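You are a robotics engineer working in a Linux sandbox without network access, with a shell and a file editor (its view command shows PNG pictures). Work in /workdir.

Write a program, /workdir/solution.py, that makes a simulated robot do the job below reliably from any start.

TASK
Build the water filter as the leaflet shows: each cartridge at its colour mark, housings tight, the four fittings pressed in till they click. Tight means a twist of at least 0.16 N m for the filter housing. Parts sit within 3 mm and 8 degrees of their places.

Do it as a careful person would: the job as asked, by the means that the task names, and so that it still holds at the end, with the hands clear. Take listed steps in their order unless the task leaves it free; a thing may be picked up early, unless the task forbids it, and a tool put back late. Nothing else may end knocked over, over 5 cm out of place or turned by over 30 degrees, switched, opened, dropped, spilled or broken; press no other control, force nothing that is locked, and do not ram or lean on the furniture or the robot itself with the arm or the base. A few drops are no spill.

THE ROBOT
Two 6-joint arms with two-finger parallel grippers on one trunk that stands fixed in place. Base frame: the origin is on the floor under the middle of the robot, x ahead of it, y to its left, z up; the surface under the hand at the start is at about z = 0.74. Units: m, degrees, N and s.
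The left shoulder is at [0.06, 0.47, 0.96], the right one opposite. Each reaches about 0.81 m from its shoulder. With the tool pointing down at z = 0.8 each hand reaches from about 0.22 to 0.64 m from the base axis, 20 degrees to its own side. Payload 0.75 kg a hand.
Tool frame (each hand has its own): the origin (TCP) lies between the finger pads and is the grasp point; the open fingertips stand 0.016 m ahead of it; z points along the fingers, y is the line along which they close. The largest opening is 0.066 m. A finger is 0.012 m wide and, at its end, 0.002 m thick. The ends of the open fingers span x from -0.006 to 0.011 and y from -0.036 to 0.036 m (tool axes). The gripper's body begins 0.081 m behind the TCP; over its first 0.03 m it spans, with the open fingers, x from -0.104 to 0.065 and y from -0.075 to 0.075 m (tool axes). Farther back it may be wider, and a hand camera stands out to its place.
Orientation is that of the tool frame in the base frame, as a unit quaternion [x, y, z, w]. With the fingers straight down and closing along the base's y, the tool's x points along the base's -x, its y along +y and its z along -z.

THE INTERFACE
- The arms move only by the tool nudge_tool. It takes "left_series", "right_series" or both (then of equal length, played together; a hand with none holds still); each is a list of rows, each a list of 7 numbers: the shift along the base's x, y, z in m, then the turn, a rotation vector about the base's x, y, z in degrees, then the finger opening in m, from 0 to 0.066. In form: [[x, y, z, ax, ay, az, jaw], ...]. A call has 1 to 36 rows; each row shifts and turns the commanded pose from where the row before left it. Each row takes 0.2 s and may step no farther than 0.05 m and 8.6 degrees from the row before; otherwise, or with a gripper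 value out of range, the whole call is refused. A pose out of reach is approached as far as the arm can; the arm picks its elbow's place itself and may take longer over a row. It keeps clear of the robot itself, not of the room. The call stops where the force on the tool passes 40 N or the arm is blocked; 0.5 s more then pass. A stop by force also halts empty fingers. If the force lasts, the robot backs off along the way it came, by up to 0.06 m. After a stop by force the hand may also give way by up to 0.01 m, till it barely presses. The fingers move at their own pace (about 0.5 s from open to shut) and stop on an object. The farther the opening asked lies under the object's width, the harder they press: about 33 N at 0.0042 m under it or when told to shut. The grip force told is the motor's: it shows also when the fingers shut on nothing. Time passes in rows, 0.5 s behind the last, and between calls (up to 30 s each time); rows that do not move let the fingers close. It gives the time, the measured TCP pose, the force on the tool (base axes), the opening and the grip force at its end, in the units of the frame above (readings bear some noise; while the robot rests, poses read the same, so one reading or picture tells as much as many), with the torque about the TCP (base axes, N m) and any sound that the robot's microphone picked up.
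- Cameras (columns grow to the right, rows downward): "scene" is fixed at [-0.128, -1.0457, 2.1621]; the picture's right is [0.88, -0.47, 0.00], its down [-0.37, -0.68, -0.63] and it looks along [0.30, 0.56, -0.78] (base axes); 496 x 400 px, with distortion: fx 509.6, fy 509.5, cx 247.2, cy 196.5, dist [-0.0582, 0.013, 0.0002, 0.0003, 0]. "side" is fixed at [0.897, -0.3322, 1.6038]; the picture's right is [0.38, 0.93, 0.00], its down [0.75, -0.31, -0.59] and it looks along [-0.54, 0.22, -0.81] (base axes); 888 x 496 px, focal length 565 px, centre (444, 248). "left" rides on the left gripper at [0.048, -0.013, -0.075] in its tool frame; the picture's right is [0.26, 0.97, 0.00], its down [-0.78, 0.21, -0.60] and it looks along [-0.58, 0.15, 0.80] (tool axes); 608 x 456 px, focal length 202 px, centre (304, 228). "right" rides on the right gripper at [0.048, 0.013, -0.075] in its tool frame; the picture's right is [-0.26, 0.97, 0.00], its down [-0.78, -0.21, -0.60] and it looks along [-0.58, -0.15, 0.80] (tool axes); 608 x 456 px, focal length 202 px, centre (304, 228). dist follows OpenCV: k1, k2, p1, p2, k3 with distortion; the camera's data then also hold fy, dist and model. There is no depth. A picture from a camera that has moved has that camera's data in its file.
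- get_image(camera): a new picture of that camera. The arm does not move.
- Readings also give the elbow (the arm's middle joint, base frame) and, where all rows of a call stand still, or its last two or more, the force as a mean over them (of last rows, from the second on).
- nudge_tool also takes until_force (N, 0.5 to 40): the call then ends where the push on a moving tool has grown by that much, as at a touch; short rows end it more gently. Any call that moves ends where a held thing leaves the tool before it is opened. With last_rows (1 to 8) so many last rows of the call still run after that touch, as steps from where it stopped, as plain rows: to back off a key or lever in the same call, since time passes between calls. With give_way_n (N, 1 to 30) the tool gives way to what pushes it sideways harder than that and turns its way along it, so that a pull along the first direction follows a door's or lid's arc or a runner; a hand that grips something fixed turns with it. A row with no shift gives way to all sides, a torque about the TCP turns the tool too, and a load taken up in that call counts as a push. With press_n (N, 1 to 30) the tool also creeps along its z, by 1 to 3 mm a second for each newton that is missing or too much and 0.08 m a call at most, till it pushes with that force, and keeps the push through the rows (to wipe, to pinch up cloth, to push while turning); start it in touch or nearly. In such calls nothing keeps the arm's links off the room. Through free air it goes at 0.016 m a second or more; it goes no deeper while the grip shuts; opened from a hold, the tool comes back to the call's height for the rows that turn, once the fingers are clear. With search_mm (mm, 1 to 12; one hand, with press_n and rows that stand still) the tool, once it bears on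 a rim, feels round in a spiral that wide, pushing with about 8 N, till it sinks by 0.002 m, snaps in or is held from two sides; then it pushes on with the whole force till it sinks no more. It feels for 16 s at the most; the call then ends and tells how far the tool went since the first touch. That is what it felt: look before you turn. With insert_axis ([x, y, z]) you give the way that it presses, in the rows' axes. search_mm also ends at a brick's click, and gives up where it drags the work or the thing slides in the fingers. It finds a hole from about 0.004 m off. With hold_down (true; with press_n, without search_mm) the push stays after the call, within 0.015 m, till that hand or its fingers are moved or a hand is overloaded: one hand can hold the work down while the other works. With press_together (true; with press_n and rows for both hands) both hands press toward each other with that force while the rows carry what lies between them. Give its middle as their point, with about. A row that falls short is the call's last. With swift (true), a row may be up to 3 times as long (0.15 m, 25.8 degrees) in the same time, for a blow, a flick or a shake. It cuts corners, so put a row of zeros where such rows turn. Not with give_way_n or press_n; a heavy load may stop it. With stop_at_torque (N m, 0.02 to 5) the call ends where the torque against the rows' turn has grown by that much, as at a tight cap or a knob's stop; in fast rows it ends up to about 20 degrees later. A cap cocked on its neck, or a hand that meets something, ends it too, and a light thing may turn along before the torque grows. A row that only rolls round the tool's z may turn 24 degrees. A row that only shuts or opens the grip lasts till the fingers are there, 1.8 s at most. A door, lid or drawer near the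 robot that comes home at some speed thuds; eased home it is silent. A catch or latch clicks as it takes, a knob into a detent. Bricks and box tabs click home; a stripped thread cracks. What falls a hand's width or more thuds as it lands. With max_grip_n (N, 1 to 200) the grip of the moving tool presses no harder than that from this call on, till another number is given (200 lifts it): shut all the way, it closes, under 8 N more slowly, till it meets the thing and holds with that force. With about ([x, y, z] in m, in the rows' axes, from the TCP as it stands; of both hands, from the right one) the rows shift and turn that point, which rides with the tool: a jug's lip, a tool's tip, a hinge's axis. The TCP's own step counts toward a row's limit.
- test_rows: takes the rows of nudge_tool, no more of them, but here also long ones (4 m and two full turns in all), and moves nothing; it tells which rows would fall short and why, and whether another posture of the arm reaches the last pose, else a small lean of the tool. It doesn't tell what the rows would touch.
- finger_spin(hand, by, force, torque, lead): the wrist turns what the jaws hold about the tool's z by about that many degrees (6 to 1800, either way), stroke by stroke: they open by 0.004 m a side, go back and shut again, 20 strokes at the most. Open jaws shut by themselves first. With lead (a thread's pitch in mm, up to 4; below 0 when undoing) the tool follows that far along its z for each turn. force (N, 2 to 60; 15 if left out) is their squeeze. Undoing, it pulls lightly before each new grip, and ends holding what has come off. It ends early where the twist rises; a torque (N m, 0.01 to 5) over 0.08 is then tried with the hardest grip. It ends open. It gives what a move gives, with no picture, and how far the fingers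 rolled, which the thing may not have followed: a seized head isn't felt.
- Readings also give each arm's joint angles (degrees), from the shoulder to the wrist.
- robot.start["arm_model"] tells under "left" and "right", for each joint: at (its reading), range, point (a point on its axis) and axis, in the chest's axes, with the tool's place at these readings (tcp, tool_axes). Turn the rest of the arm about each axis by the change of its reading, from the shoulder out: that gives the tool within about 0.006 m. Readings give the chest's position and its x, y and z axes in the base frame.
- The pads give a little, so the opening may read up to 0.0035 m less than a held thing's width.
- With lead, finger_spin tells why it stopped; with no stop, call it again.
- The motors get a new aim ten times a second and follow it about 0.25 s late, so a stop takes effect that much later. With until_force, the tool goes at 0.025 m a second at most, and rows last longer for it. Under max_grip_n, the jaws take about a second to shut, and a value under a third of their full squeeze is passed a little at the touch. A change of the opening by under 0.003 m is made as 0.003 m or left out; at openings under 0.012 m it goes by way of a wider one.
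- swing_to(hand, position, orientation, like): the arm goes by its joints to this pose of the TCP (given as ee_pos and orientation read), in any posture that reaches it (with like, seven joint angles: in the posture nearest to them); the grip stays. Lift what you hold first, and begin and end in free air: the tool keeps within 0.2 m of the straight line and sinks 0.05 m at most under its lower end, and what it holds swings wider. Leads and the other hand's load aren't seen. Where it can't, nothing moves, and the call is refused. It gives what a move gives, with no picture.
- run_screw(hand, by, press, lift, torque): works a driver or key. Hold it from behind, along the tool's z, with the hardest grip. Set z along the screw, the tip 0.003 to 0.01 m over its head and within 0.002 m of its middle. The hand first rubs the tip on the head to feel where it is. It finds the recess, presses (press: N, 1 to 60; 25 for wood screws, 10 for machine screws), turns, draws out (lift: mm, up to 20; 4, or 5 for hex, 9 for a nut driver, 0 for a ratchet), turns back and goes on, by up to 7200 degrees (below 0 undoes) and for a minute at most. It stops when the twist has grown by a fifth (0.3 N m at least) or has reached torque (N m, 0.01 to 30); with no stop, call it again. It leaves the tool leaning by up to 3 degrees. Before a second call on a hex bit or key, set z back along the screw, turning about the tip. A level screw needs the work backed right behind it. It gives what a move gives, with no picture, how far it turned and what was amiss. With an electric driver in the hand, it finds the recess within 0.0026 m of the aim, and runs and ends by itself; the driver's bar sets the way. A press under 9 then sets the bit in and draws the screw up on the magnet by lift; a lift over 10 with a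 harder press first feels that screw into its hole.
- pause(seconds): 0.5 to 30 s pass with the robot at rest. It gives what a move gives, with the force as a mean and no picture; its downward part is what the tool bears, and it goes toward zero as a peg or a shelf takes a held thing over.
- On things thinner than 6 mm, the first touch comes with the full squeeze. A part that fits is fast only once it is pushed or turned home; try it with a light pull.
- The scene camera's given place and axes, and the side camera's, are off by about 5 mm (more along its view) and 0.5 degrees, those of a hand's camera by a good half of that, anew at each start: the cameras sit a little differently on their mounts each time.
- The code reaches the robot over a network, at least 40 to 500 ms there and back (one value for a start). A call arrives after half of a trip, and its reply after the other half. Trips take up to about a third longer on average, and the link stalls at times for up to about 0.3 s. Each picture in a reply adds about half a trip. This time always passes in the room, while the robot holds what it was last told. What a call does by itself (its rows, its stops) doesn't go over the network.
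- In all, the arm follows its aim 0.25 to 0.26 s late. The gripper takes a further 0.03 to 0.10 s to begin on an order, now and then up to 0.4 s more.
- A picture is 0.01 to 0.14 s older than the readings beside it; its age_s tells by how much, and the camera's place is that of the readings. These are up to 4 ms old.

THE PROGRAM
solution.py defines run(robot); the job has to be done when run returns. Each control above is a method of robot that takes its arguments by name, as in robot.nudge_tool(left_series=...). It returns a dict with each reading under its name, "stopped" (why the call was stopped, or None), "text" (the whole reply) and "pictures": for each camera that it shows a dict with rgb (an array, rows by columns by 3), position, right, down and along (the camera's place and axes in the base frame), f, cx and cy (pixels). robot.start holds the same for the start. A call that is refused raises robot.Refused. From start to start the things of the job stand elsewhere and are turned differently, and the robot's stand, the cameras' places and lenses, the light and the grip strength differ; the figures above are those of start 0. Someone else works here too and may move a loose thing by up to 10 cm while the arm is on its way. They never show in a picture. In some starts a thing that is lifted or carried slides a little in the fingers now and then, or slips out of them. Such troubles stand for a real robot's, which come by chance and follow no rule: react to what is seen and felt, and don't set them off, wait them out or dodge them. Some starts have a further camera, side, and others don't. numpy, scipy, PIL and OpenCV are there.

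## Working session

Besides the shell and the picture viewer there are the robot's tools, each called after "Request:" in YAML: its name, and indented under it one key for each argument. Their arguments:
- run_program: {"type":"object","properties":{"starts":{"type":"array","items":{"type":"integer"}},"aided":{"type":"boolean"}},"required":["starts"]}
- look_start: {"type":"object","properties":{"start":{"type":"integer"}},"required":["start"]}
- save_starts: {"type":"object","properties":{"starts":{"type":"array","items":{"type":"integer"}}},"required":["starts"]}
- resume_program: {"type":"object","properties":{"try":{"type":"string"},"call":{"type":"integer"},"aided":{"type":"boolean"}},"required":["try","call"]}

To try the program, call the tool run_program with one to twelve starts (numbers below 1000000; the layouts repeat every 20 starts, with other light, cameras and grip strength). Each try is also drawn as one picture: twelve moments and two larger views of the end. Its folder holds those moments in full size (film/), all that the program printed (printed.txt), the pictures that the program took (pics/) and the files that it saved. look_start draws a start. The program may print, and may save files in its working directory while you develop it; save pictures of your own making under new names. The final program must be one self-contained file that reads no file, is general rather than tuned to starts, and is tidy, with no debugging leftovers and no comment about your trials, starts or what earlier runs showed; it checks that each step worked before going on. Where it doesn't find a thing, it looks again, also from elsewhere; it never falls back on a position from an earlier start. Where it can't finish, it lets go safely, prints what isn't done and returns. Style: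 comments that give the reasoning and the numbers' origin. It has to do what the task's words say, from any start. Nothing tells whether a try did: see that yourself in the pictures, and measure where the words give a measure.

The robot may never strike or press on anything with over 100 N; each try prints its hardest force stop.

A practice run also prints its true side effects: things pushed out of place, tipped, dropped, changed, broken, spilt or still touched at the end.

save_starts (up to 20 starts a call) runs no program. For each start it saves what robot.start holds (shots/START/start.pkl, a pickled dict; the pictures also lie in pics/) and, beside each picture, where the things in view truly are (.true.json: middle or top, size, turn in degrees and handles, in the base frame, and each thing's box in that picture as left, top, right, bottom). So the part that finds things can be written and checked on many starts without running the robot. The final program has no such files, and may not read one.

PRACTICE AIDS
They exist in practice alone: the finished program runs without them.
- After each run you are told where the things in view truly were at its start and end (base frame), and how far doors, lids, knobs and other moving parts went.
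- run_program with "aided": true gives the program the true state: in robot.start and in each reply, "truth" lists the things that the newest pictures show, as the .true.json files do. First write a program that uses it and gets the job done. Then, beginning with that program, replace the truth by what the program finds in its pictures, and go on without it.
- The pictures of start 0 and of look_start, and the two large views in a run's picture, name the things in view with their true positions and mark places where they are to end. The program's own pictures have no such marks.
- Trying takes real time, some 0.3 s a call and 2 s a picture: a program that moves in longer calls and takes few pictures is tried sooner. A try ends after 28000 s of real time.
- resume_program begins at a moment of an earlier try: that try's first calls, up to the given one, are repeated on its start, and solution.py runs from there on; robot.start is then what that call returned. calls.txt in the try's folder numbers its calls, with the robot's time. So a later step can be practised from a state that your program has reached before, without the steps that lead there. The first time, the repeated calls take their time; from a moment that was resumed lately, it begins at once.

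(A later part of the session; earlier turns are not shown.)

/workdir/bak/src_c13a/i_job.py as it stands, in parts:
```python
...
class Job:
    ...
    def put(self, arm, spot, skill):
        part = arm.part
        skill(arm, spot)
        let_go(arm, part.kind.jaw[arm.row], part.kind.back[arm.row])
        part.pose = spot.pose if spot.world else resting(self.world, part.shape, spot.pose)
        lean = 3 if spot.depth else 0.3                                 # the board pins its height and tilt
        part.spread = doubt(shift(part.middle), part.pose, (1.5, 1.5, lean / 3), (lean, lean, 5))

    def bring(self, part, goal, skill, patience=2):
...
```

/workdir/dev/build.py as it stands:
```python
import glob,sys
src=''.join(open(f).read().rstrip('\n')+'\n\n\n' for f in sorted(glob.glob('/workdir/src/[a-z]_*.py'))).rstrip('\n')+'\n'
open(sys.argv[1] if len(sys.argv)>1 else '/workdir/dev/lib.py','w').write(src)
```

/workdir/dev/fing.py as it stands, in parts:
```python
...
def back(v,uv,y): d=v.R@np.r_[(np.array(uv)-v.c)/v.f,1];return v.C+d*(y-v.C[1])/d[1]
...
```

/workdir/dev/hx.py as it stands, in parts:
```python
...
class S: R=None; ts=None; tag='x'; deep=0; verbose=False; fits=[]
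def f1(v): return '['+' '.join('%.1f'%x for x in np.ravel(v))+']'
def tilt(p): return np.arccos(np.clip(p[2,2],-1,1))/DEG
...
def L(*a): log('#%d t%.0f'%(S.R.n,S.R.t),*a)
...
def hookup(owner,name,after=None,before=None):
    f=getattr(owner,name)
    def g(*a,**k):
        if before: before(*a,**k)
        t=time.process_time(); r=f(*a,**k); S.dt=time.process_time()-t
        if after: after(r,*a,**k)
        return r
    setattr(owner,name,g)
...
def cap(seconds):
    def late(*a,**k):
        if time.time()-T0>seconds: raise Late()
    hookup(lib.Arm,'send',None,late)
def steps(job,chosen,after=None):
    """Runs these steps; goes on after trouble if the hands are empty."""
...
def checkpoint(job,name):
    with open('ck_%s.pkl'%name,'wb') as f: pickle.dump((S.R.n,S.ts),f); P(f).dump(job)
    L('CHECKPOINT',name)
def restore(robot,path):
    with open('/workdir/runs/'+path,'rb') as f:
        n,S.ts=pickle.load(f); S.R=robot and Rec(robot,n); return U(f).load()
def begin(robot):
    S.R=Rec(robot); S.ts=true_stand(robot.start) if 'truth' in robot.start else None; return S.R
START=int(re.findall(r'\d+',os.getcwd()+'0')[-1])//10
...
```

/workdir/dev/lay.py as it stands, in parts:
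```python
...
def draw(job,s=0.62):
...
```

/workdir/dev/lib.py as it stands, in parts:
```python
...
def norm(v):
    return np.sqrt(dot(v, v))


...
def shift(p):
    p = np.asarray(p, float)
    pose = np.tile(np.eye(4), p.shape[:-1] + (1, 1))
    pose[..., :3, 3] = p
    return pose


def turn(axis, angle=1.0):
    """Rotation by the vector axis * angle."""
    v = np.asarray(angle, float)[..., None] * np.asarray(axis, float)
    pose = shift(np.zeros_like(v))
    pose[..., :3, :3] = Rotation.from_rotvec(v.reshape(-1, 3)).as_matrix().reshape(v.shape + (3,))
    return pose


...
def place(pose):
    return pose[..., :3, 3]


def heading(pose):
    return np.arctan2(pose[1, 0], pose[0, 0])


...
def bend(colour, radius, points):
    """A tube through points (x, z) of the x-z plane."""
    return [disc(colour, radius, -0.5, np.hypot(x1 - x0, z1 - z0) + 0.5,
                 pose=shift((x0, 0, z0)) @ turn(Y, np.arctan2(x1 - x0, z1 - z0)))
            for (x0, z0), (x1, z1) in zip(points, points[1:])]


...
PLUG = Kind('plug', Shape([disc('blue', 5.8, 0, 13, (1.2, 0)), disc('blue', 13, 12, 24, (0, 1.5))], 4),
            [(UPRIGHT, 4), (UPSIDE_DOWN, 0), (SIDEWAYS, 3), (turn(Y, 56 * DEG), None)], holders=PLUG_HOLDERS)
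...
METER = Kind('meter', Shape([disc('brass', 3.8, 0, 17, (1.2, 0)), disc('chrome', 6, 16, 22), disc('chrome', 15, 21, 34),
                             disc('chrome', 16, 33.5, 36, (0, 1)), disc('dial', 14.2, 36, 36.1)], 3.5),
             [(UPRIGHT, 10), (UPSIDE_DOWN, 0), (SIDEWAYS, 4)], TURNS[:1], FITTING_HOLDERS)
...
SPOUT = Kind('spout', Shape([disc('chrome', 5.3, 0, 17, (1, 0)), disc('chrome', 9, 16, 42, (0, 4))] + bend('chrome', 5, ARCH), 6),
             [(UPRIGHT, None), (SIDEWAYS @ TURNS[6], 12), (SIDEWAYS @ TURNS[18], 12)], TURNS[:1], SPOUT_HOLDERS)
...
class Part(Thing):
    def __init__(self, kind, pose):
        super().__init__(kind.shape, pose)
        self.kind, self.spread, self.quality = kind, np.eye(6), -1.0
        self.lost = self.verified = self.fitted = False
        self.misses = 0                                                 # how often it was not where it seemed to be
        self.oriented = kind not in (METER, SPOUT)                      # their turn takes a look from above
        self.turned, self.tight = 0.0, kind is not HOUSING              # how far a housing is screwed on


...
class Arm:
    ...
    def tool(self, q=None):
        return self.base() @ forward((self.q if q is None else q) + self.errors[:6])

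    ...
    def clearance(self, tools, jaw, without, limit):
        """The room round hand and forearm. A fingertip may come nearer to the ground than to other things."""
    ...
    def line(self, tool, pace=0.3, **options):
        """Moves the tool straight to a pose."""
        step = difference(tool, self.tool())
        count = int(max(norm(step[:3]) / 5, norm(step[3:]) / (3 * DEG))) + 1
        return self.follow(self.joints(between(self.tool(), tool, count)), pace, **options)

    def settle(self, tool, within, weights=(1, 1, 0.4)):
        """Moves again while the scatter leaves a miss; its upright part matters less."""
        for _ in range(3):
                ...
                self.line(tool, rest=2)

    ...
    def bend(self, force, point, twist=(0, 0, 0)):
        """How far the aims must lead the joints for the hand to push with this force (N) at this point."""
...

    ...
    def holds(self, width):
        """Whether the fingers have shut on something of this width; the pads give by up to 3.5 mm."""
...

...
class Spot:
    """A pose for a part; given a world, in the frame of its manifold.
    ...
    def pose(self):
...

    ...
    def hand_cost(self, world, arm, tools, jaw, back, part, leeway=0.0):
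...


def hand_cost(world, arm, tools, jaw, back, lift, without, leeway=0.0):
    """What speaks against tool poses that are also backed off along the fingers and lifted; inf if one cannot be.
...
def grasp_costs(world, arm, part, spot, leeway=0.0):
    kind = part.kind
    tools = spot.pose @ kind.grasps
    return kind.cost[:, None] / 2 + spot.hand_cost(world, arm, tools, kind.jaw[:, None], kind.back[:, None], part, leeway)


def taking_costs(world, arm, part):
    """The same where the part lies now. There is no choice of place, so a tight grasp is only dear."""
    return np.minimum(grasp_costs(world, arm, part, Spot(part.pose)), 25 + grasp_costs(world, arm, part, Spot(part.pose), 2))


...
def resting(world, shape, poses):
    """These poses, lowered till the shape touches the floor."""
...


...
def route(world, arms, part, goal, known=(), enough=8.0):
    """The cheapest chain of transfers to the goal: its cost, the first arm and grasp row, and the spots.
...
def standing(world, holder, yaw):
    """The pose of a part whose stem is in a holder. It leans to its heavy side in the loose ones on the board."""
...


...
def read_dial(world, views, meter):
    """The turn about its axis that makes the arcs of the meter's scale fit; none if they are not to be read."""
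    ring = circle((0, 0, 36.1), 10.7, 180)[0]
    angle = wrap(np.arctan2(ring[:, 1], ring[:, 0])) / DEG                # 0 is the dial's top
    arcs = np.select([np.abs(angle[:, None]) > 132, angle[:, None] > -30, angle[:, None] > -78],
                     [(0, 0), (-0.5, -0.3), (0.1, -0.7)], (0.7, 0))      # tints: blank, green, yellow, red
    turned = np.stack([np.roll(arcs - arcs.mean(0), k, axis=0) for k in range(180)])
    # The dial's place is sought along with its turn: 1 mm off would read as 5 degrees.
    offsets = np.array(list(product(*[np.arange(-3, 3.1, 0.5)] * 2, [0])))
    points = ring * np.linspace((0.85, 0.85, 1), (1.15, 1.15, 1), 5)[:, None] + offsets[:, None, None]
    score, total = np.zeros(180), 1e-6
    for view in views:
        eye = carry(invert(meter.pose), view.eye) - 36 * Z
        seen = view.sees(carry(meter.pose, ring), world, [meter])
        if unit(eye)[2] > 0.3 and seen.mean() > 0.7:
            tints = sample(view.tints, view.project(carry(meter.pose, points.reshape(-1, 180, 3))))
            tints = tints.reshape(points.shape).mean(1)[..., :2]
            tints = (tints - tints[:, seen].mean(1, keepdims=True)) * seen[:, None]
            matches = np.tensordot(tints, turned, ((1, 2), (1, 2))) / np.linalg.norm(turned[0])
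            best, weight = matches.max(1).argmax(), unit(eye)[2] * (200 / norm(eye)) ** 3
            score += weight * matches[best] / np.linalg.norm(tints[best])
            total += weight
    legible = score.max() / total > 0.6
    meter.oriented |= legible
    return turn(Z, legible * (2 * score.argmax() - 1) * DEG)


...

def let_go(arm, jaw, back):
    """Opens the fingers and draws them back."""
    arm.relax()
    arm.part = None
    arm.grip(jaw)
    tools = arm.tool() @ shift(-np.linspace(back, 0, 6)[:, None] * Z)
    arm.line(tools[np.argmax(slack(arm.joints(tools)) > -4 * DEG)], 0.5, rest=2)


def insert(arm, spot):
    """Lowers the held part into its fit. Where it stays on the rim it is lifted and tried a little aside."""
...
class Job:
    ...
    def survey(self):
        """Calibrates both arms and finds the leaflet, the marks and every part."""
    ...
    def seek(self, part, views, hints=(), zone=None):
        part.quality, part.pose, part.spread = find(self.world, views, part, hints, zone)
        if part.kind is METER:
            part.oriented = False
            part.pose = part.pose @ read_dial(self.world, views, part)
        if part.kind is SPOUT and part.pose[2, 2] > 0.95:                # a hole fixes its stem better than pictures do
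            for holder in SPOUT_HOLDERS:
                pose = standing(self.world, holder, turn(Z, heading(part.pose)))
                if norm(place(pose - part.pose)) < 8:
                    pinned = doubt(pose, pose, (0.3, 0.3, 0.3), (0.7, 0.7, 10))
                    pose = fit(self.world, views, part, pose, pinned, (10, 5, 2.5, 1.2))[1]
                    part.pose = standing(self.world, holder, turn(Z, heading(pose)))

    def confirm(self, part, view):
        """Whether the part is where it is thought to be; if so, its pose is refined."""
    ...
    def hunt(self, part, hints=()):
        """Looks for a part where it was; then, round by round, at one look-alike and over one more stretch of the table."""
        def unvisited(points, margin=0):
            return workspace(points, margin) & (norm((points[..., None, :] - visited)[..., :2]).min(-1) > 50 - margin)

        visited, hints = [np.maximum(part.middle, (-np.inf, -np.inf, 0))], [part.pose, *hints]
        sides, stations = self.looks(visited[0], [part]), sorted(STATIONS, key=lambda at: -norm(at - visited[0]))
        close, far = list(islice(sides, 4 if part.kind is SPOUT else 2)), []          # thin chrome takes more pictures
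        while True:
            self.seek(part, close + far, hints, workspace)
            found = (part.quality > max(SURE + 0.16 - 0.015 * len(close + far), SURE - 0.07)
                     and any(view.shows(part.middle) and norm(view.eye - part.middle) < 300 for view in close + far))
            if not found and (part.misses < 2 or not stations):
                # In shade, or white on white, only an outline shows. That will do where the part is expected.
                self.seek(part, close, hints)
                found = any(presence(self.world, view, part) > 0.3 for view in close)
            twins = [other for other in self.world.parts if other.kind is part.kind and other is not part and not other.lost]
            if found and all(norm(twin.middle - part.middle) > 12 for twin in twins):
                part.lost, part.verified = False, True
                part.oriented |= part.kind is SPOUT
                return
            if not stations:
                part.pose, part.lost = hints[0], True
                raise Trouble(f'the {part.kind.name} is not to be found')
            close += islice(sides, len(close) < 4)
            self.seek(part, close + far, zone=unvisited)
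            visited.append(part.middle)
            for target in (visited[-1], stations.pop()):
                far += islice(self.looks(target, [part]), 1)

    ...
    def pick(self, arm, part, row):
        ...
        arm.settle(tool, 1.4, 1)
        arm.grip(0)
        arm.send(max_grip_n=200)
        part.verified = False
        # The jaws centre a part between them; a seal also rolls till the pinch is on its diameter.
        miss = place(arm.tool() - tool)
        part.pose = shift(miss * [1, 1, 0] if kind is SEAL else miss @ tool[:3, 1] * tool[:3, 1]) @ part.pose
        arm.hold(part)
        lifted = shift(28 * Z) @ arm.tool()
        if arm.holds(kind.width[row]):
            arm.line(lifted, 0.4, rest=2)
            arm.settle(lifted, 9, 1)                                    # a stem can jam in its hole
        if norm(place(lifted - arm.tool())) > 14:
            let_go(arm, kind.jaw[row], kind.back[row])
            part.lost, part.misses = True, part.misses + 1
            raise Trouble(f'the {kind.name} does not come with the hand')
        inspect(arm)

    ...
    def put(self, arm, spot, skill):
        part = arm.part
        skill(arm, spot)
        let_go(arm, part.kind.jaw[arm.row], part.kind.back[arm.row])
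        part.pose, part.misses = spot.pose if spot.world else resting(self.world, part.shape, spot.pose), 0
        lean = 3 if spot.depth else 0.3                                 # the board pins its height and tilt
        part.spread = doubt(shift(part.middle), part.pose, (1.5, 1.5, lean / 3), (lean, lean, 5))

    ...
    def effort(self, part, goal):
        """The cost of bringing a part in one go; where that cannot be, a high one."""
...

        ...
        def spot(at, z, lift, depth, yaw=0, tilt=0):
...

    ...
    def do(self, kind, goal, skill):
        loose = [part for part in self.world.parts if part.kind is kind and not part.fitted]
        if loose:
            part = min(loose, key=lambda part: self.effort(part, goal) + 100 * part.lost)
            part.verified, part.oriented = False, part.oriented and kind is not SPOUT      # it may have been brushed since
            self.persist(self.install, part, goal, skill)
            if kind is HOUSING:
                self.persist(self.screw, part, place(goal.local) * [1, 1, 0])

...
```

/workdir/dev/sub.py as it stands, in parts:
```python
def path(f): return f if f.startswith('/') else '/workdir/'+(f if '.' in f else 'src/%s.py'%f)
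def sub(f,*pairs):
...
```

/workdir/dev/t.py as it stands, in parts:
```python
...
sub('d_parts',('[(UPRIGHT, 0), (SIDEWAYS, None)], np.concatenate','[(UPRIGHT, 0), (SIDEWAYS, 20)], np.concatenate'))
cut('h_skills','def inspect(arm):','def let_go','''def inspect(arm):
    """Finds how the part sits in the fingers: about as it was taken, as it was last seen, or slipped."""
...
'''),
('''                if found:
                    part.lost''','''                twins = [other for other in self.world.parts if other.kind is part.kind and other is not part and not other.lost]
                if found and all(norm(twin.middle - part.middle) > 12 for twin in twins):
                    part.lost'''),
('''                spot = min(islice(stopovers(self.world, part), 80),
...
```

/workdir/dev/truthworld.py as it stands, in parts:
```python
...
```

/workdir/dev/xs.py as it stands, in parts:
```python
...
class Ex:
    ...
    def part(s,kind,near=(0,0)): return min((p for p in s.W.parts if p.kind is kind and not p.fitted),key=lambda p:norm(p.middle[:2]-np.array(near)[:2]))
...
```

```bash
cd /workdir; grep -n "spout\|stock" runs/035_start123/log.txt | cut -c1-260| head; awk '/STEP spo14/,/END/' runs/035_start123/log.txt | cut -c1-150 | head -50
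```

```text
1:#69 t260   hunted spout q0.61 [190.4 -338.9 70.8] B[190.4 -338.9 70.8] t4 y-89
2:#69 t260 stock ora0.94 plu1.35 plu1.32 plu1.26 hou1.07 hou0.89 hou0.71 bla1.27 sea1.07 sea0.92 sea0.91 whi1.30 han0.95 elb1.16 met1.03 spo0.61 ['whi', 'bla', 'ora']
380:#652 t1919   hunted spout q0.60 [183.7 -338.4 70.8] B[183.7 -338.4 70.8] t4 y-101
381:#652 t1919  route spout 2.6 right row 158  
385:#663 t1958  route spout 0.8 right row 192  
#599 t1652 STEP spo14 [190.4 -338.9 70.8] tilt 4 wall 6225
#607 t1673    seek 4 q0.68 [183.2 -338.3 70.8] B[183.2 -338.3 70.8] t4 y-102
#607 t1673    seek 4 q0.43 [123.8 -285.3 73.0] B[123.8 -285.3 73.0] t0 y173
#611 t1687    seek 6 q0.69 [183.3 -338.3 70.8] B[183.3 -338.3 70.8] t4 y-101
#611 t1687    seek 6 q0.50 [210.6 -278.0 70.8] B[210.6 -278.0 70.8] t4 y53
#615 t1706    seek 8 q0.54 [183.3 -338.3 70.8] B[183.3 -338.3 70.8] t4 y-101
#615 t1706    seek 8 q0.30 [185.9 -158.9 105.7] B[185.9 -158.9 105.7] t1 y-124
#619 t1722    seek 10 q0.54 [183.3 -338.3 70.8] B[183.3 -338.3 70.8] t4 y-101
#619 t1722    seek 10 q0.18 [72.5 35.2 73.0] B[72.5 35.2 73.0] t0 y-152
#623 t1743    seek 12 q0.52 [183.3 -338.3 70.8] B[183.3 -338.3 70.8] t4 y-101
#623 t1743    seek 12 q0.13 [201.5 -394.2 73.0] B[201.5 -394.2 73.0] t0 y-37
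#625 t1762   LOW share 0.00
#627 t1767    seek 14 q0.50 [183.3 -338.3 70.8] B[183.3 -338.3 70.8] t4 y-101
#627 t1767    seek 14 q0.27 [297.5 -45.1 1.4] B[297.5 -45.1 1.4] t91 y179
#631 t1789    seek 16 q0.50 [183.3 -338.3 70.8] B[183.3 -338.3 70.8] t4 y-101
#631 t1789    seek 16 q0.16 [145.0 -379.9 72.9] B[145.0 -379.9 72.9] t0 y-101
#636 t1819    seek 18 q0.47 [183.3 -338.3 70.8] B[183.3 -338.3 70.8] t4 y-101
#636 t1819    seek 18 q0.17 [210.5 -526.6 62.0] B[210.5 -526.6 62.0] t1 y121
#639 t1846   LOW share 0.00
#642 t1855    seek 20 q0.47 [183.3 -338.3 70.8] B[183.3 -338.3 70.8] t4 y-101
#642 t1855    seek 20 q0.09 [157.3 -254.7 9.0] B[157.3 -254.7 9.0] t90 y64
#648 t1891    seek 22 q0.48 [170.0 -332.5 70.8] B[170.0 -332.5 70.8] t4 y-126
#648 t1891    seek 22 q0.07 [-76.5 540.3 62.0] B[-76.5 540.3 62.0] t0 y173
#650 t1916   LOW share 0.00
#652 t1919    seek 24 q0.48 [170.0 -332.5 70.8] B[170.0 -332.5 70.8] t4 y-126
#652 t1919    seek 4 q0.60 [183.7 -338.4 70.8] B[183.7 -338.4 70.8] t4 y-101
#652 t1919   hunted spout q0.60 [183.7 -338.4 70.8] B[183.7 -338.4 70.8] t4 y-101
#652 t1919  route spout 2.6 right row 158  
#655 t1944   confirm True 0.39 moved [0.0 0.0 0.0] B[183.7 -338.4 70.8] t4 y-101
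#660 t1954   hold w8.7 lean 45 B[183.8 -338.0 70.8] t4 y-101
#663 t1958   inhand - at [187.7 -304.9 23.9] moved [0.0 0.0 0.0] B[182.1 -338.4 94.9] t4 y-101 w8.7
#663 t1958  route spout 0.8 right row 192  
#665 t1962   inhand - at [199.0 -131.8 66.8] moved [0.0 0.0 0.0] B[198.3 -161.0 139.9] t0 y-92 w8.7
#668 t1968   push 1.5 err [1.6 0.0 8.1 -0.1 -0.6 0.2] B[202.9 -163.2 121.1] t1 y-93 Fz9.5 
#670 t1969   inhand - at [201.5 -134.0 48.4] moved [0.0 0.0 0.1] B[200.5 -163.2 121.4] t0 y-93 w8.7
#672 t1973   push 1.5 err [1.8 1.4 8.0 0.0 -0.5 0.2] B[203.0 -162.5 120.9] t0 y-93 Fz9.3 
#673 t1974 LATE
#673 t1974 END cpu 346 wall 7002
```

```bash
cd /workdir; cp -r src bak/src_c15a; cat dev/sub.py | head -30; cat > /tmp/e.py <<'E'
import sys; sys.path.insert(0,'/workdir/dev')
from sub import *
sub('f_plan',
('''    return kind.cost[:, None] / 2 + spot.hand_cost(world, arm, tools, kind.jaw[:, None], kind.back[:, None], part, leeway)
''','''    costs = kind.cost[:, None] / 2 + spot.hand_cost(world, arm, tools, kind.jaw[:, None], kind.back[:, None], part, leeway)
    at = np.nonzero(np.isfinite(costs))
    if kind is PLUG and not spot.world and len(at[0]):                  # its holder is as wide as its head: do not shut on both
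        costs[at] += 40 * (arm.clearance(tools[at], kind.width[at[0]] - 2, [part], 3) < 1.5)
    return costs
'''),
('''    """The same where the part lies now. There is no choice of place, so a tight grasp is only dear."""
    return np.minimum(grasp_costs(world, arm, part, Spot(part.pose)), 25 + grasp_costs(world, arm, part, Spot(part.pose), 2))
''','''    """The same where the part lies now. There is no choice of place, so a tight grasp is only dear, as is one tried in vain."""
    costs = np.minimum(grasp_costs(world, arm, part, Spot(part.pose)), 25 + grasp_costs(world, arm, part, Spot(part.pose), 2))
    return costs + sum(30 * ((part.pose @ part.kind.grasps)[..., :3, 2] @ way > 0.94) for way in part.vain)
'''))
sub('d_parts',
('''        self.oriented = kind not in''','''        self.vain = []                                                  # the fingers' directions in grasps that got stuck
        self.oriented = kind not in'''))
sub('h_skills',
('''def let_go(arm, jaw, back):''','''def draw(arm):
    """Lifts the part that has just been taken. Gives whether it came.

    The arm gives unevenly, so a plain pull on a stem that sticks in its hole turns into a side load, which locks
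    the stem and can drag the board. So a stem is first lifted only a little, and if it lags it is pulled straight up.
    """
    start, stem = arm.tool(), bool(arm.part.kind.holders) and arm.part.pose[2, 2] > 0.9
    for height, lag in [(9, 4.5)] * int(stem) + [(28, 9)]:
        goal = shift(height * Z) @ start
        for force in (0, 5, 8, 11):
            arm.line(goal, 0.4, rest=2, free=not force, bend=arm.bend(force * Z, place(arm.part.pose)))
            if place(goal - arm.tool())[2] < lag:
                break
        else:
            arm.part.vain.append(start[:3, 2])
            return False
    return True


def let_go(arm, jaw, back):'''))
sub('g_sight',
('''    meter.oriented |= legible
''','''    meter.oriented |= legible and total > 0.6                           # from beyond some 220 mm it can be 10 degrees off
'''))
sub('i_job',
('''        lifted = shift(28 * Z) @ arm.tool()
        if arm.holds(kind.width[row]):
            arm.line(lifted, 0.4, rest=2)
            arm.settle(lifted, 9, 1)                                    # a stem can jam in its hole
        if norm(place(lifted - arm.tool())) > 14:
''','''        if not (arm.holds(kind.width[row]) and draw(arm)):
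'''),
('''        part.pose, part.misses = spot.pose if spot.world else resting(self.world, part.shape, spot.pose), 0
''','''        part.pose = spot.pose if spot.world else resting(self.world, part.shape, spot.pose)
        part.misses, part.vain = 0, []
        part.oriented &= part.kind is not METER                         # it may roll or turn as it is let go
'''),
('''            part.verified, part.oriented = False, part.oriented and kind is not SPOUT      # it may have been brushed since
''','''            part.verified, part.oriented = False, kind not in (METER, SPOUT)       # it may have been brushed since
'''),
('''                    part.pose = standing(self.world, holder, turn(Z, heading(pose)))
''','''                    part.pose = standing(self.world, holder, turn(Z, heading(pose)))
                    part.quality += 0.15                                # and a look-alike will hardly stand just there
'''),
('''            if not found and (part.misses < 2 or not stations):
''','''            if found:
                part.misses = 0
            elif part.misses < 2 or not stations:
'''))
E
python3 /tmp/e.py && python3 dev/build.py && cd dev && (timeout 500 python3 plantest.py 11 18 3 9 17 > /tmp/p1.txt 2>&1 & timeout 500 python3 plantest.py 0 1 2 7 13 16 > /tmp/p2.txt 2>&1; wait; cat /tmp/p1.txt /tmp/p2.txt)
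```

```text
def path(f): return f if f.startswith('/') else '/workdir/'+(f if '.' in f else 'src/%s.py'%f)
def sub(f,*pairs):
    f=path(f); s=open(f).read()
    for a,b in pairs:
        assert a in s,(f,a); s=s.replace(a,b)
    open(f,'w').write(s)
def cut(f,a,b,new):
    f=path(f); s=open(f).read(); i=s.index(a); j=s.index(b,i) if b else len(s); open(f,'w').write(s[:i]+new+s[j:])
11 5s plu:L 0(18) hou:L(3)/r45@45 hou:L(2)/l90@40 hou:R(3)/r90@40 elb:R 90(20)
18 10s ora:L 0(7) plu:L 0(18) hou:L(4)/r45@45 hou:L 91(16)/l90@40 hou:R(6)/r90@40 elb:L 90 90(30) < spo:Rs(2) > met:Rh(8)
3 6s bla:L 0(7) plu:L 0(16) hou:R(4)/r75@40 hou:L(2)/l60@45 hou:L 0(10)/r120@35 elb:R 90h(22)
9 6s plu:L 0(18) hou:L(2)/l90@40 hou:L(2)/l135@35 hou:R(4)/r30@45 elb:L 90hh(28) met:Rh(9)
17 13s hou:L(1)/l105@35 hou:L(2)/l150@25 hou:R(4)/l60@40 < spo:Rh(2) > elb:R 90 90h(61) < spo:Rs(2) > met:Rh(11) spo:Rh(10)
0 6s plu:L(10) hou:L(2)/r135@35 hou:L(2)/l120@35 hou:R(2)/r210@0 elb:Rh(11)
1 11s plu:L 180 90(26) hou:L(1)/l210@0 hou:L(2)/l210@10 hou:R 91(14)/l135@30 elb:Rhh(19)
2 8s plu:L 90(18) hou:L(1)/l195@5 hou:L(1)/l210@5 hou:R(6)/r105@35 elb:R 90h(24)
7 8s plu:L 90(20) hou:L(1)/l210@0 hou:L(1)/l210@10 hou:R(4)/l135@25 elb:R 90sh(29)
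13 7s plu:L 180 90(26) hou:L(1)/l135@30 hou:L(2)/l210@0 hou:R(2)/l90@35 elb:R 90h(22) met:Rh(10)
16 9s plu:L(38) hou:L(1)/l120@30 hou:L(2)/l210@5 hou:R(3)/r75@40 elb:Rhh(19) met:R 90h(22)
```

```bash
cd /workdir; cat dev/pack.py; cat dev/devx.py | head -60; ls bak
```

```text
"""pack.py CAP : one self-contained practice file, the program with its logging harness."""
import sys
out='import sys,types\n'
for m in ('lib','devx','truthworld','hx'):
    src=open('/workdir/dev/%s.py'%m).read().replace("sys.path.insert(0,'/workdir/dev')\n",'')
    if m=='lib': src="import os\nos.environ['OMP_NUM_THREADS']=os.environ['OPENBLAS_NUM_THREADS']='1'\n"+src
    out+='sys.modules[%r]=types.ModuleType(%r); exec(compile(%r,%r,"exec"),sys.modules[%r].__dict__)\n'%(m,m,src,m+'.py',m)
out+="def run(robot):\n    sys.modules['hx'].whole(robot,%s)\n"%sys.argv[1]
open('/workdir/solution.py','w').write(out)
"""Practice helpers."""
import re,sys,pickle,time,json,glob
sys.path.insert(0,'/workdir/dev')
import lib
from lib import *
np.set_printoptions(precision=2,suppress=True,linewidth=220)
class Rec:
    def __init__(s,robot,n=0):
        s._r=robot; s.start=robot.start; s.Refused=robot.Refused; s.f=open('rec.pkl','wb'); s.n=n; s.truth={}; s.t=0; s._d('start',{},robot.start)
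    def _d(s,n,kw,r):
        r2=dict(r); r2['pictures']={k:{a:b for a,b in v.items() if a!='rgb'} for k,v in r.get('pictures',{}).items()}
        s.t=r.get('time',s.t); s.last=r
        pickle.dump((n,kw,r2,s.n),s.f); s.f.flush()
    def __getattr__(s,n):
        if n.startswith('_'): raise AttributeError(n)
        def call(**kw):
            r=getattr(s._r,n)(**kw); s.n+=1; s._d(n,kw,r); return r
        return call
    def __reduce__(s): return (int,(s.n,))
LOG=None
def log(*a):
    global LOG
    if LOG is None: LOG=open('log.txt','w')
    print(*a,file=LOG,flush=True)
def things(r):
    t=r['truth']; return t['things'] if isinstance(t,dict) else t
def true_stand(r):
    S={tuple(o['centre']) for o in things(r) if o['name']=='housing seal'}; assert len(S)==3
    c=np.mean(list(S),0)*1000; return shift([-c[0],-c[1],-751])
def ori(az,tilt,roll=0,p=(0,0,0)):
    return shift(p)@turn(Z,az*DEG)@turn(Y,(180-tilt)*DEG)@turn(Z,roll*DEG)
def jmove(a,T,**kw):
    q=a.joints(T); assert np.isfinite(q).all(),'reach'
    return a.follow(np.linspace(a.q,q,30)[1:],**kw)
def bearing(a,p): d=np.array(p)-place(a.base()); return np.arctan2(d[1],d[0])/DEG
def st(a,T=None):
    r=a.reply;h=a.name;s='#%d t%.0f %s '%(a.robot.n,r['time'],h[0])
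    if T is not None: d=difference(a.tool(),T); s+='err %s %s '%(d[:3].round(1),(d[3:]/DEG).round(1))
    else: s+='at %s '%place(a.tool()).round(1)
    s+='lag%s F%s Tz%.2f w%.1f g%.0f'%(((inverse(a.aim)-a.aim_for(a.q,0))/DEG).round(1),a.force.round(0),r[h+'_wrist_torque'][2],a.width,r[h+'_finger_force'])
    s=re.sub(r' +',' ',s).replace('[ ','[').replace(' ]',']').replace('. ',' ').replace('.]',']')
    known=('stops so far','time','stopped','text','truth','pictures','chest')
    ex={k:v for k,v in r.items() if not k.startswith(('left_','right_')+known) and 'joints allow' not in k}
    return s+(' STOP '+r['stopped'] if r['stopped'] else '')+(' '+str(ex) if ex else '')
def save(R,name,obj): pickle.dump((R.n,obj),open('ck_%s.pkl'%name,'wb')); log('CHECKPOINT',name,R.n)
def tr(R,stand,*names):
    return [(o['name'],carry(stand,np.array(o['centre'])*1000).round(1).tolist(),o['tilt'],o['yaw']) for o in things(R.last) if any(n in o['name'] for n in names)]
def park(a): a.follow(np.linspace(a.q,PARK,30)[1:])
def truths(R,stand): return [dict(o,p=carry(stand,np.array(o['centre'])*1000)) for o in things(R.last)] if 'truth' in R.last else []
def keep(R,v,name,stand):
    pickle.dump((name,v.pose,v.tool,(v.image*255+.5).astype(np.uint8),truths(R,stand),v.fingers),open('v_%03d_%s.pkl'%(R.n,name),'wb'))
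def loadview(f):
    name,pose,tool,rgb,T,*more=pickle.load(open(f,'rb')); v=View(dict(rgb=rgb,f=202.5,cx=304,cy=228),pose); v.tool=tool; v.things=T; v.name=name; v.rgb=rgb
    c,r=hand_balls(tool,66); v.fingers=more[0] if more else (c[:2*len(FINGER)],r[:2*len(FINGER)])
    return v
def boot(robot):
    R=Rec(robot); stand,share=find_board([View(p,camera_pose(p)) for c,p in robot.start['pictures'].items() if c in ('scene','side')])
    W=World(stand); A={h:Arm(R,h,W) for h in SIDES}; ts=true_stand(robot.start); V=[]
    for h,a in A.items(): v=a.look(); f=a.sight_fingers(v); log(h,'share %.2f fing %.2f'%(v.share,f)); park(a)
    for h,a in A.items():
solution_035.py
src_c10a
src_c11a
src_c12a
src_c13a
src_c14a
src_c15a
src_c4
src_c5
src_c6
src_c7
src_c9a
```

```bash
cd /workdir; grep -B8 -m1 "does not come" runs/035_start131/log.txt | cut -c1-170; grep -B6 -m1 "does not come" runs/035_start138/log.txt | cut -c1-170; cd dev; cat > _t.py <<'E'
from hx import *
for run,ck in (('035_start131',8),('035_start138',8)):
    job=restore(None,run+'/ck_%d.pkl'%ck); W=job.world
    for p in W.parts: p.vain=[]
    kind,goal,skill=job.steps()[ck]
    part=min((p for p in W.parts if p.kind is kind and not p.fitted),key=lambda p:job.effort(p,goal))
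    cost,arm,row,spots=route(W,job.arms,part,goal)
    g=kind.grasps[row,taking_costs(W,arm,part)[row].argmin()]; T=part.pose@g
    print(run,f1(part.middle),cost,arm.name,row,'lean',180-tilt(T),'closed gap',arm.clearance(T[None],kind.width[row]-2,[part],5),[(place(s.pose).round(),round(tilt(s.pose))) for s in spots])
    c=taking_costs(W,arm,part)
    for r in np.argsort(c.min(1))[:14]:
        T=part.pose@kind.grasps[r,c[r].argmin()]; print('  ',r,'%.1f'%c[r].min(),'lean %.0f'%(180-tilt(T)),'gap %.1f'%arm.clearance(T[None],kind.width[r]-2,[part],5)[0])
E
python3 _t.py
```

```text
#220 t574   push 1.5 err [-0.3 0.3 -0.4 0.2 -0.1 -0.3] B[-0.3 190.4 15.0] t0 y-32 Fz2.0 
#221 t574   inhand 0.61/0.64/0.62 at [-0.2 190.6 3.3] moved [0.1 0.1 0.3] B[-0.2 190.5 15.3] t0 y-32 w24.3
#222 t576   push 1 err [0.5 -0.3 2.3 -0.0 -0.1 -0.1] B[0.5 189.7 14.3] t0 y-32 Fz8.2 
#223 t580   let go
#223 t580  route plug 9.9 right row 32  
#226 t591   confirm True 0.75 moved [1.6 0.5 1.2] B[1.6 190.5 13.2] t2 y-32
#232 t602   hold w24.9 lean 62 B[1.1 190.9 13.2] t2 y-32
#237 t615   let go
#237 t615 TROUBLE the plug does not come with the hand
#221 t562   push 1 err [1.0 1.2 0.4 -0.0 -0.4 0.3] B[1.1 191.2 12.4] t0 y109 Fz2.3 
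#222 t565   let go
#222 t565  route plug 9.2 right row 32  
#225 t577   confirm True 0.71 moved [1.7 0.7 0.5] B[1.7 190.7 12.5] t2 y109
#230 t588   hold w24.8 lean 61 B[1.0 191.3 12.6] t2 y109
#235 t601   let go
#235 t601 TROUBLE the plug does not come with the hand
035_start131 [128.0 224.8 12.1] 17.230454358754848 left 33 lean 45.006792395131356 closed gap [5.] [(array([ 51., -51.,   0.]), 0), (array([189., -60., 108.]), 0)]
   35 1.0 lean 15 gap 5.0
   34 1.1 lean 30 gap 5.0
   36 1.1 lean 0 gap 5.0
   38 1.2 lean 30 gap 5.0
   11 1.2 lean 15 gap 5.0
   37 1.2 lean 15 gap 5.0
   12 1.2 lean 0 gap 5.0
   33 1.3 lean 45 gap 5.0
   14 1.3 lean 30 gap 5.0
   10 1.3 lean 30 gap 5.0
   13 1.3 lean 15 gap 5.0
   59 1.3 lean 15 gap 5.0
   9 1.4 lean 45 gap 5.0
   58 1.4 lean 30 gap 5.0
035_start138 [230.7 334.7 11.9] 26.451282848816952 left 35 lean 15.014365342992733 closed gap [5.] [(array([ 61., 197.,   0.]), 0), (array([ 59., -43.,   0.]), 0), (array([189., -60., 108.]), 0)]
   35 1.3 lean 15 gap 5.0
   11 1.6 lean 15 gap 4.1
   59 1.7 lean 15 gap 5.0
   62 28.2 lean 30 gap 5.0
   38 28.2 lean 30 gap 5.0
   58 28.4 lean 30 gap 5.0
   63 28.9 lean 45 gap 5.0
   34 28.9 lean 30 gap 5.0
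   56 29.8 lean 60 gap 3.7
   57 29.9 lean 45 gap 5.0
   61 30.0 lean 15 gap 5.0
   14 30.9 lean 30 gap 5.0
   37 31.3 lean 15 gap 5.0
   39 31.6 lean 45 gap 5.0
```

```bash
cd /workdir; for k in 122 123 127 129 133 136 139; do echo "== $k"; awk '/STEP plu8/,/DONE plu8/' runs/035_start$k/log.txt | grep "route\|confirm\|hold\|hunted" | cut -c1-130 | uniq -f3 | cut -d' ' -f3- | grep -v "route plug [0-9]\.[0-9] " ; done
cat > solution.py <<'E'
import sys; sys.path.insert(0,'/workdir/dev')
from hx import *
def run(robot):
    install(); cap(1350); S.tag='survey'
    job=lib.Job(begin(robot)); job.survey(); checkpoint(job,'0')
    steps(job,[3,4,5,6,7,8] if START%20 in (11,18) else [12,13,14])
E
cat >> dev/hx.py <<'E'
_install=install
def install():
    _install()
    hookup(lib,'draw',lambda r,a:L('  drew',r,'calls',S.R.n-S.n0,'F',a.reply[a.name+'_contact_force'],'off',f1(place(a.tool())-S.p0)),lambda a:(setattr(S,'n0',S.R.n),setattr(S,'p0',place(a.tool()))))
E
```

```text
== 122
 route plug 19.5 left row 51 [([22, 165, 13], 90)] 
  confirm True 0.58 moved [-0.5 -0.1 -0.1] B[314.0 354.7 0.9] t180 y-25
  hold w24.3 lean 45 B[314.0 354.7 0.9] t180 y-25
 route plug 15.2 left row 27 [([22, 165, 13], 90)] 
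  confirm True 0.72 moved [-1.1 4.5 0.1] B[32.1 166.3 13.1] t90 y76
  hold w24.3 lean 30 B[32.2 166.6 13.1] t90 y76
== 123
 route plug 26.3 left row 68 [([85, 324, 13], 90), ([0, 190, 0], 0)] 
  confirm True 0.35 moved [1.1 -0.9 0.0] B[36.3 327.8 12.0] t180 y-95
  hold w24.5 lean 60 B[36.3 327.9 12.0] t180 y-95
 route plug 22.1 left row 44 [([85, 324, 13], 90), ([0, 190, 0], 0)] 
 route plug 15.6 left row 39 [([0, 190, 0], 0)] 
  confirm True 0.79 moved [0.5 1.3 -0.0] B[77.4 316.6 13.0] t90 y137
  hold w24.5 lean 45 B[77.2 316.8 13.0] t90 y137
 route plug 13.4 left row 15 [([0, 190, 0], 0)] 
  confirm True 0.78 moved [0.4 0.0 0.2] B[0.4 190.0 12.2] t2 y133
  hold w24.5 lean 31 B[0.3 190.1 12.2] t2 y133
== 127
 route plug 19.0 left row 69 [([47, 277, 13], 90)] 
  confirm True 0.50 moved [1.1 -1.0 -0.2] B[325.3 273.6 0.7] t180 y118
  hold w24.6 lean 45 B[325.1 273.5 0.7] t180 y118
 route plug 14.3 left row 27 [([47, 277, 13], 90)] 
  confirm True 0.81 moved [1.5 -0.5 0.0] B[42.6 266.0 13.0] t90 y152
  hold w24.6 lean 15 B[41.8 266.4 13.0] t90 y152
  hunted plug q0.52 [189.1 -58.8 120.0] B[189.1 -58.8 120.0] t0 y-1
== 129
 route plug 15.9 left row 37 [([0, 321, 0], 0)] 
  confirm True 0.93 moved [0.3 0.2 -0.1] B[220.1 288.6 11.9] t0 y-36
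  hold w24.3 lean 15 B[220.7 288.9 11.9] t0 y-36
 route plug 14.0 left row 14 [([0, 321, 0], 0)] 
  confirm True 0.94 moved [-0.4 0.1 -0.2] B[-0.4 321.1 11.8] t1 y-140
  hold w24.3 lean 46 B[0.5 320.5 11.8] t1 y-140
== 133
 route plug 26.7 left row 74 [([42, 161, 19], 90)] 2s
  confirm True 0.85 moved [0.7 -0.0 -0.1] B[306.7 288.7 0.8] t179 y113
  hold w10.2 lean 31 B[308.0 287.8 0.8] t179 y113
 route plug 19.9 left row 45 [([42, 161, 19], 90)] 
  confirm True 0.89 moved [-2.2 1.0 0.1] B[35.1 151.1 13.1] t90 y157
  hold w24.3 lean 15 B[35.3 151.0 13.1] t90 y157
  hunted plug q0.57 [188.8 -58.7 120.0] B[188.8 -58.7 120.0] t0 y2
== 136
 route plug 37.6 left row 64  3s
  confirm True 0.68 moved [-0.6 0.5 -0.1] B[264.3 237.0 -0.3] t56 y-8
  hold w24.3 lean 25 B[264.1 236.6 -0.1] t56 y-8
== 139
 route plug 16.4 left row 36 [([0, 190, 0], 0)] 
  confirm True 0.89 moved [0.1 0.3 -0.0] B[21.2 232.1 12.0] t0 y-14
  hold w24.4 lean 0 B[21.4 232.5 12.0] t0 y-14
 route plug 14.8 left row 12 [([0, 190, 0], 0)] 
  confirm True 0.78 moved [1.0 0.1 0.7] B[1.0 190.1 12.7] t1 y154
  hold w24.4 lean 61 B[0.8 190.3 12.7] t1 y154
```

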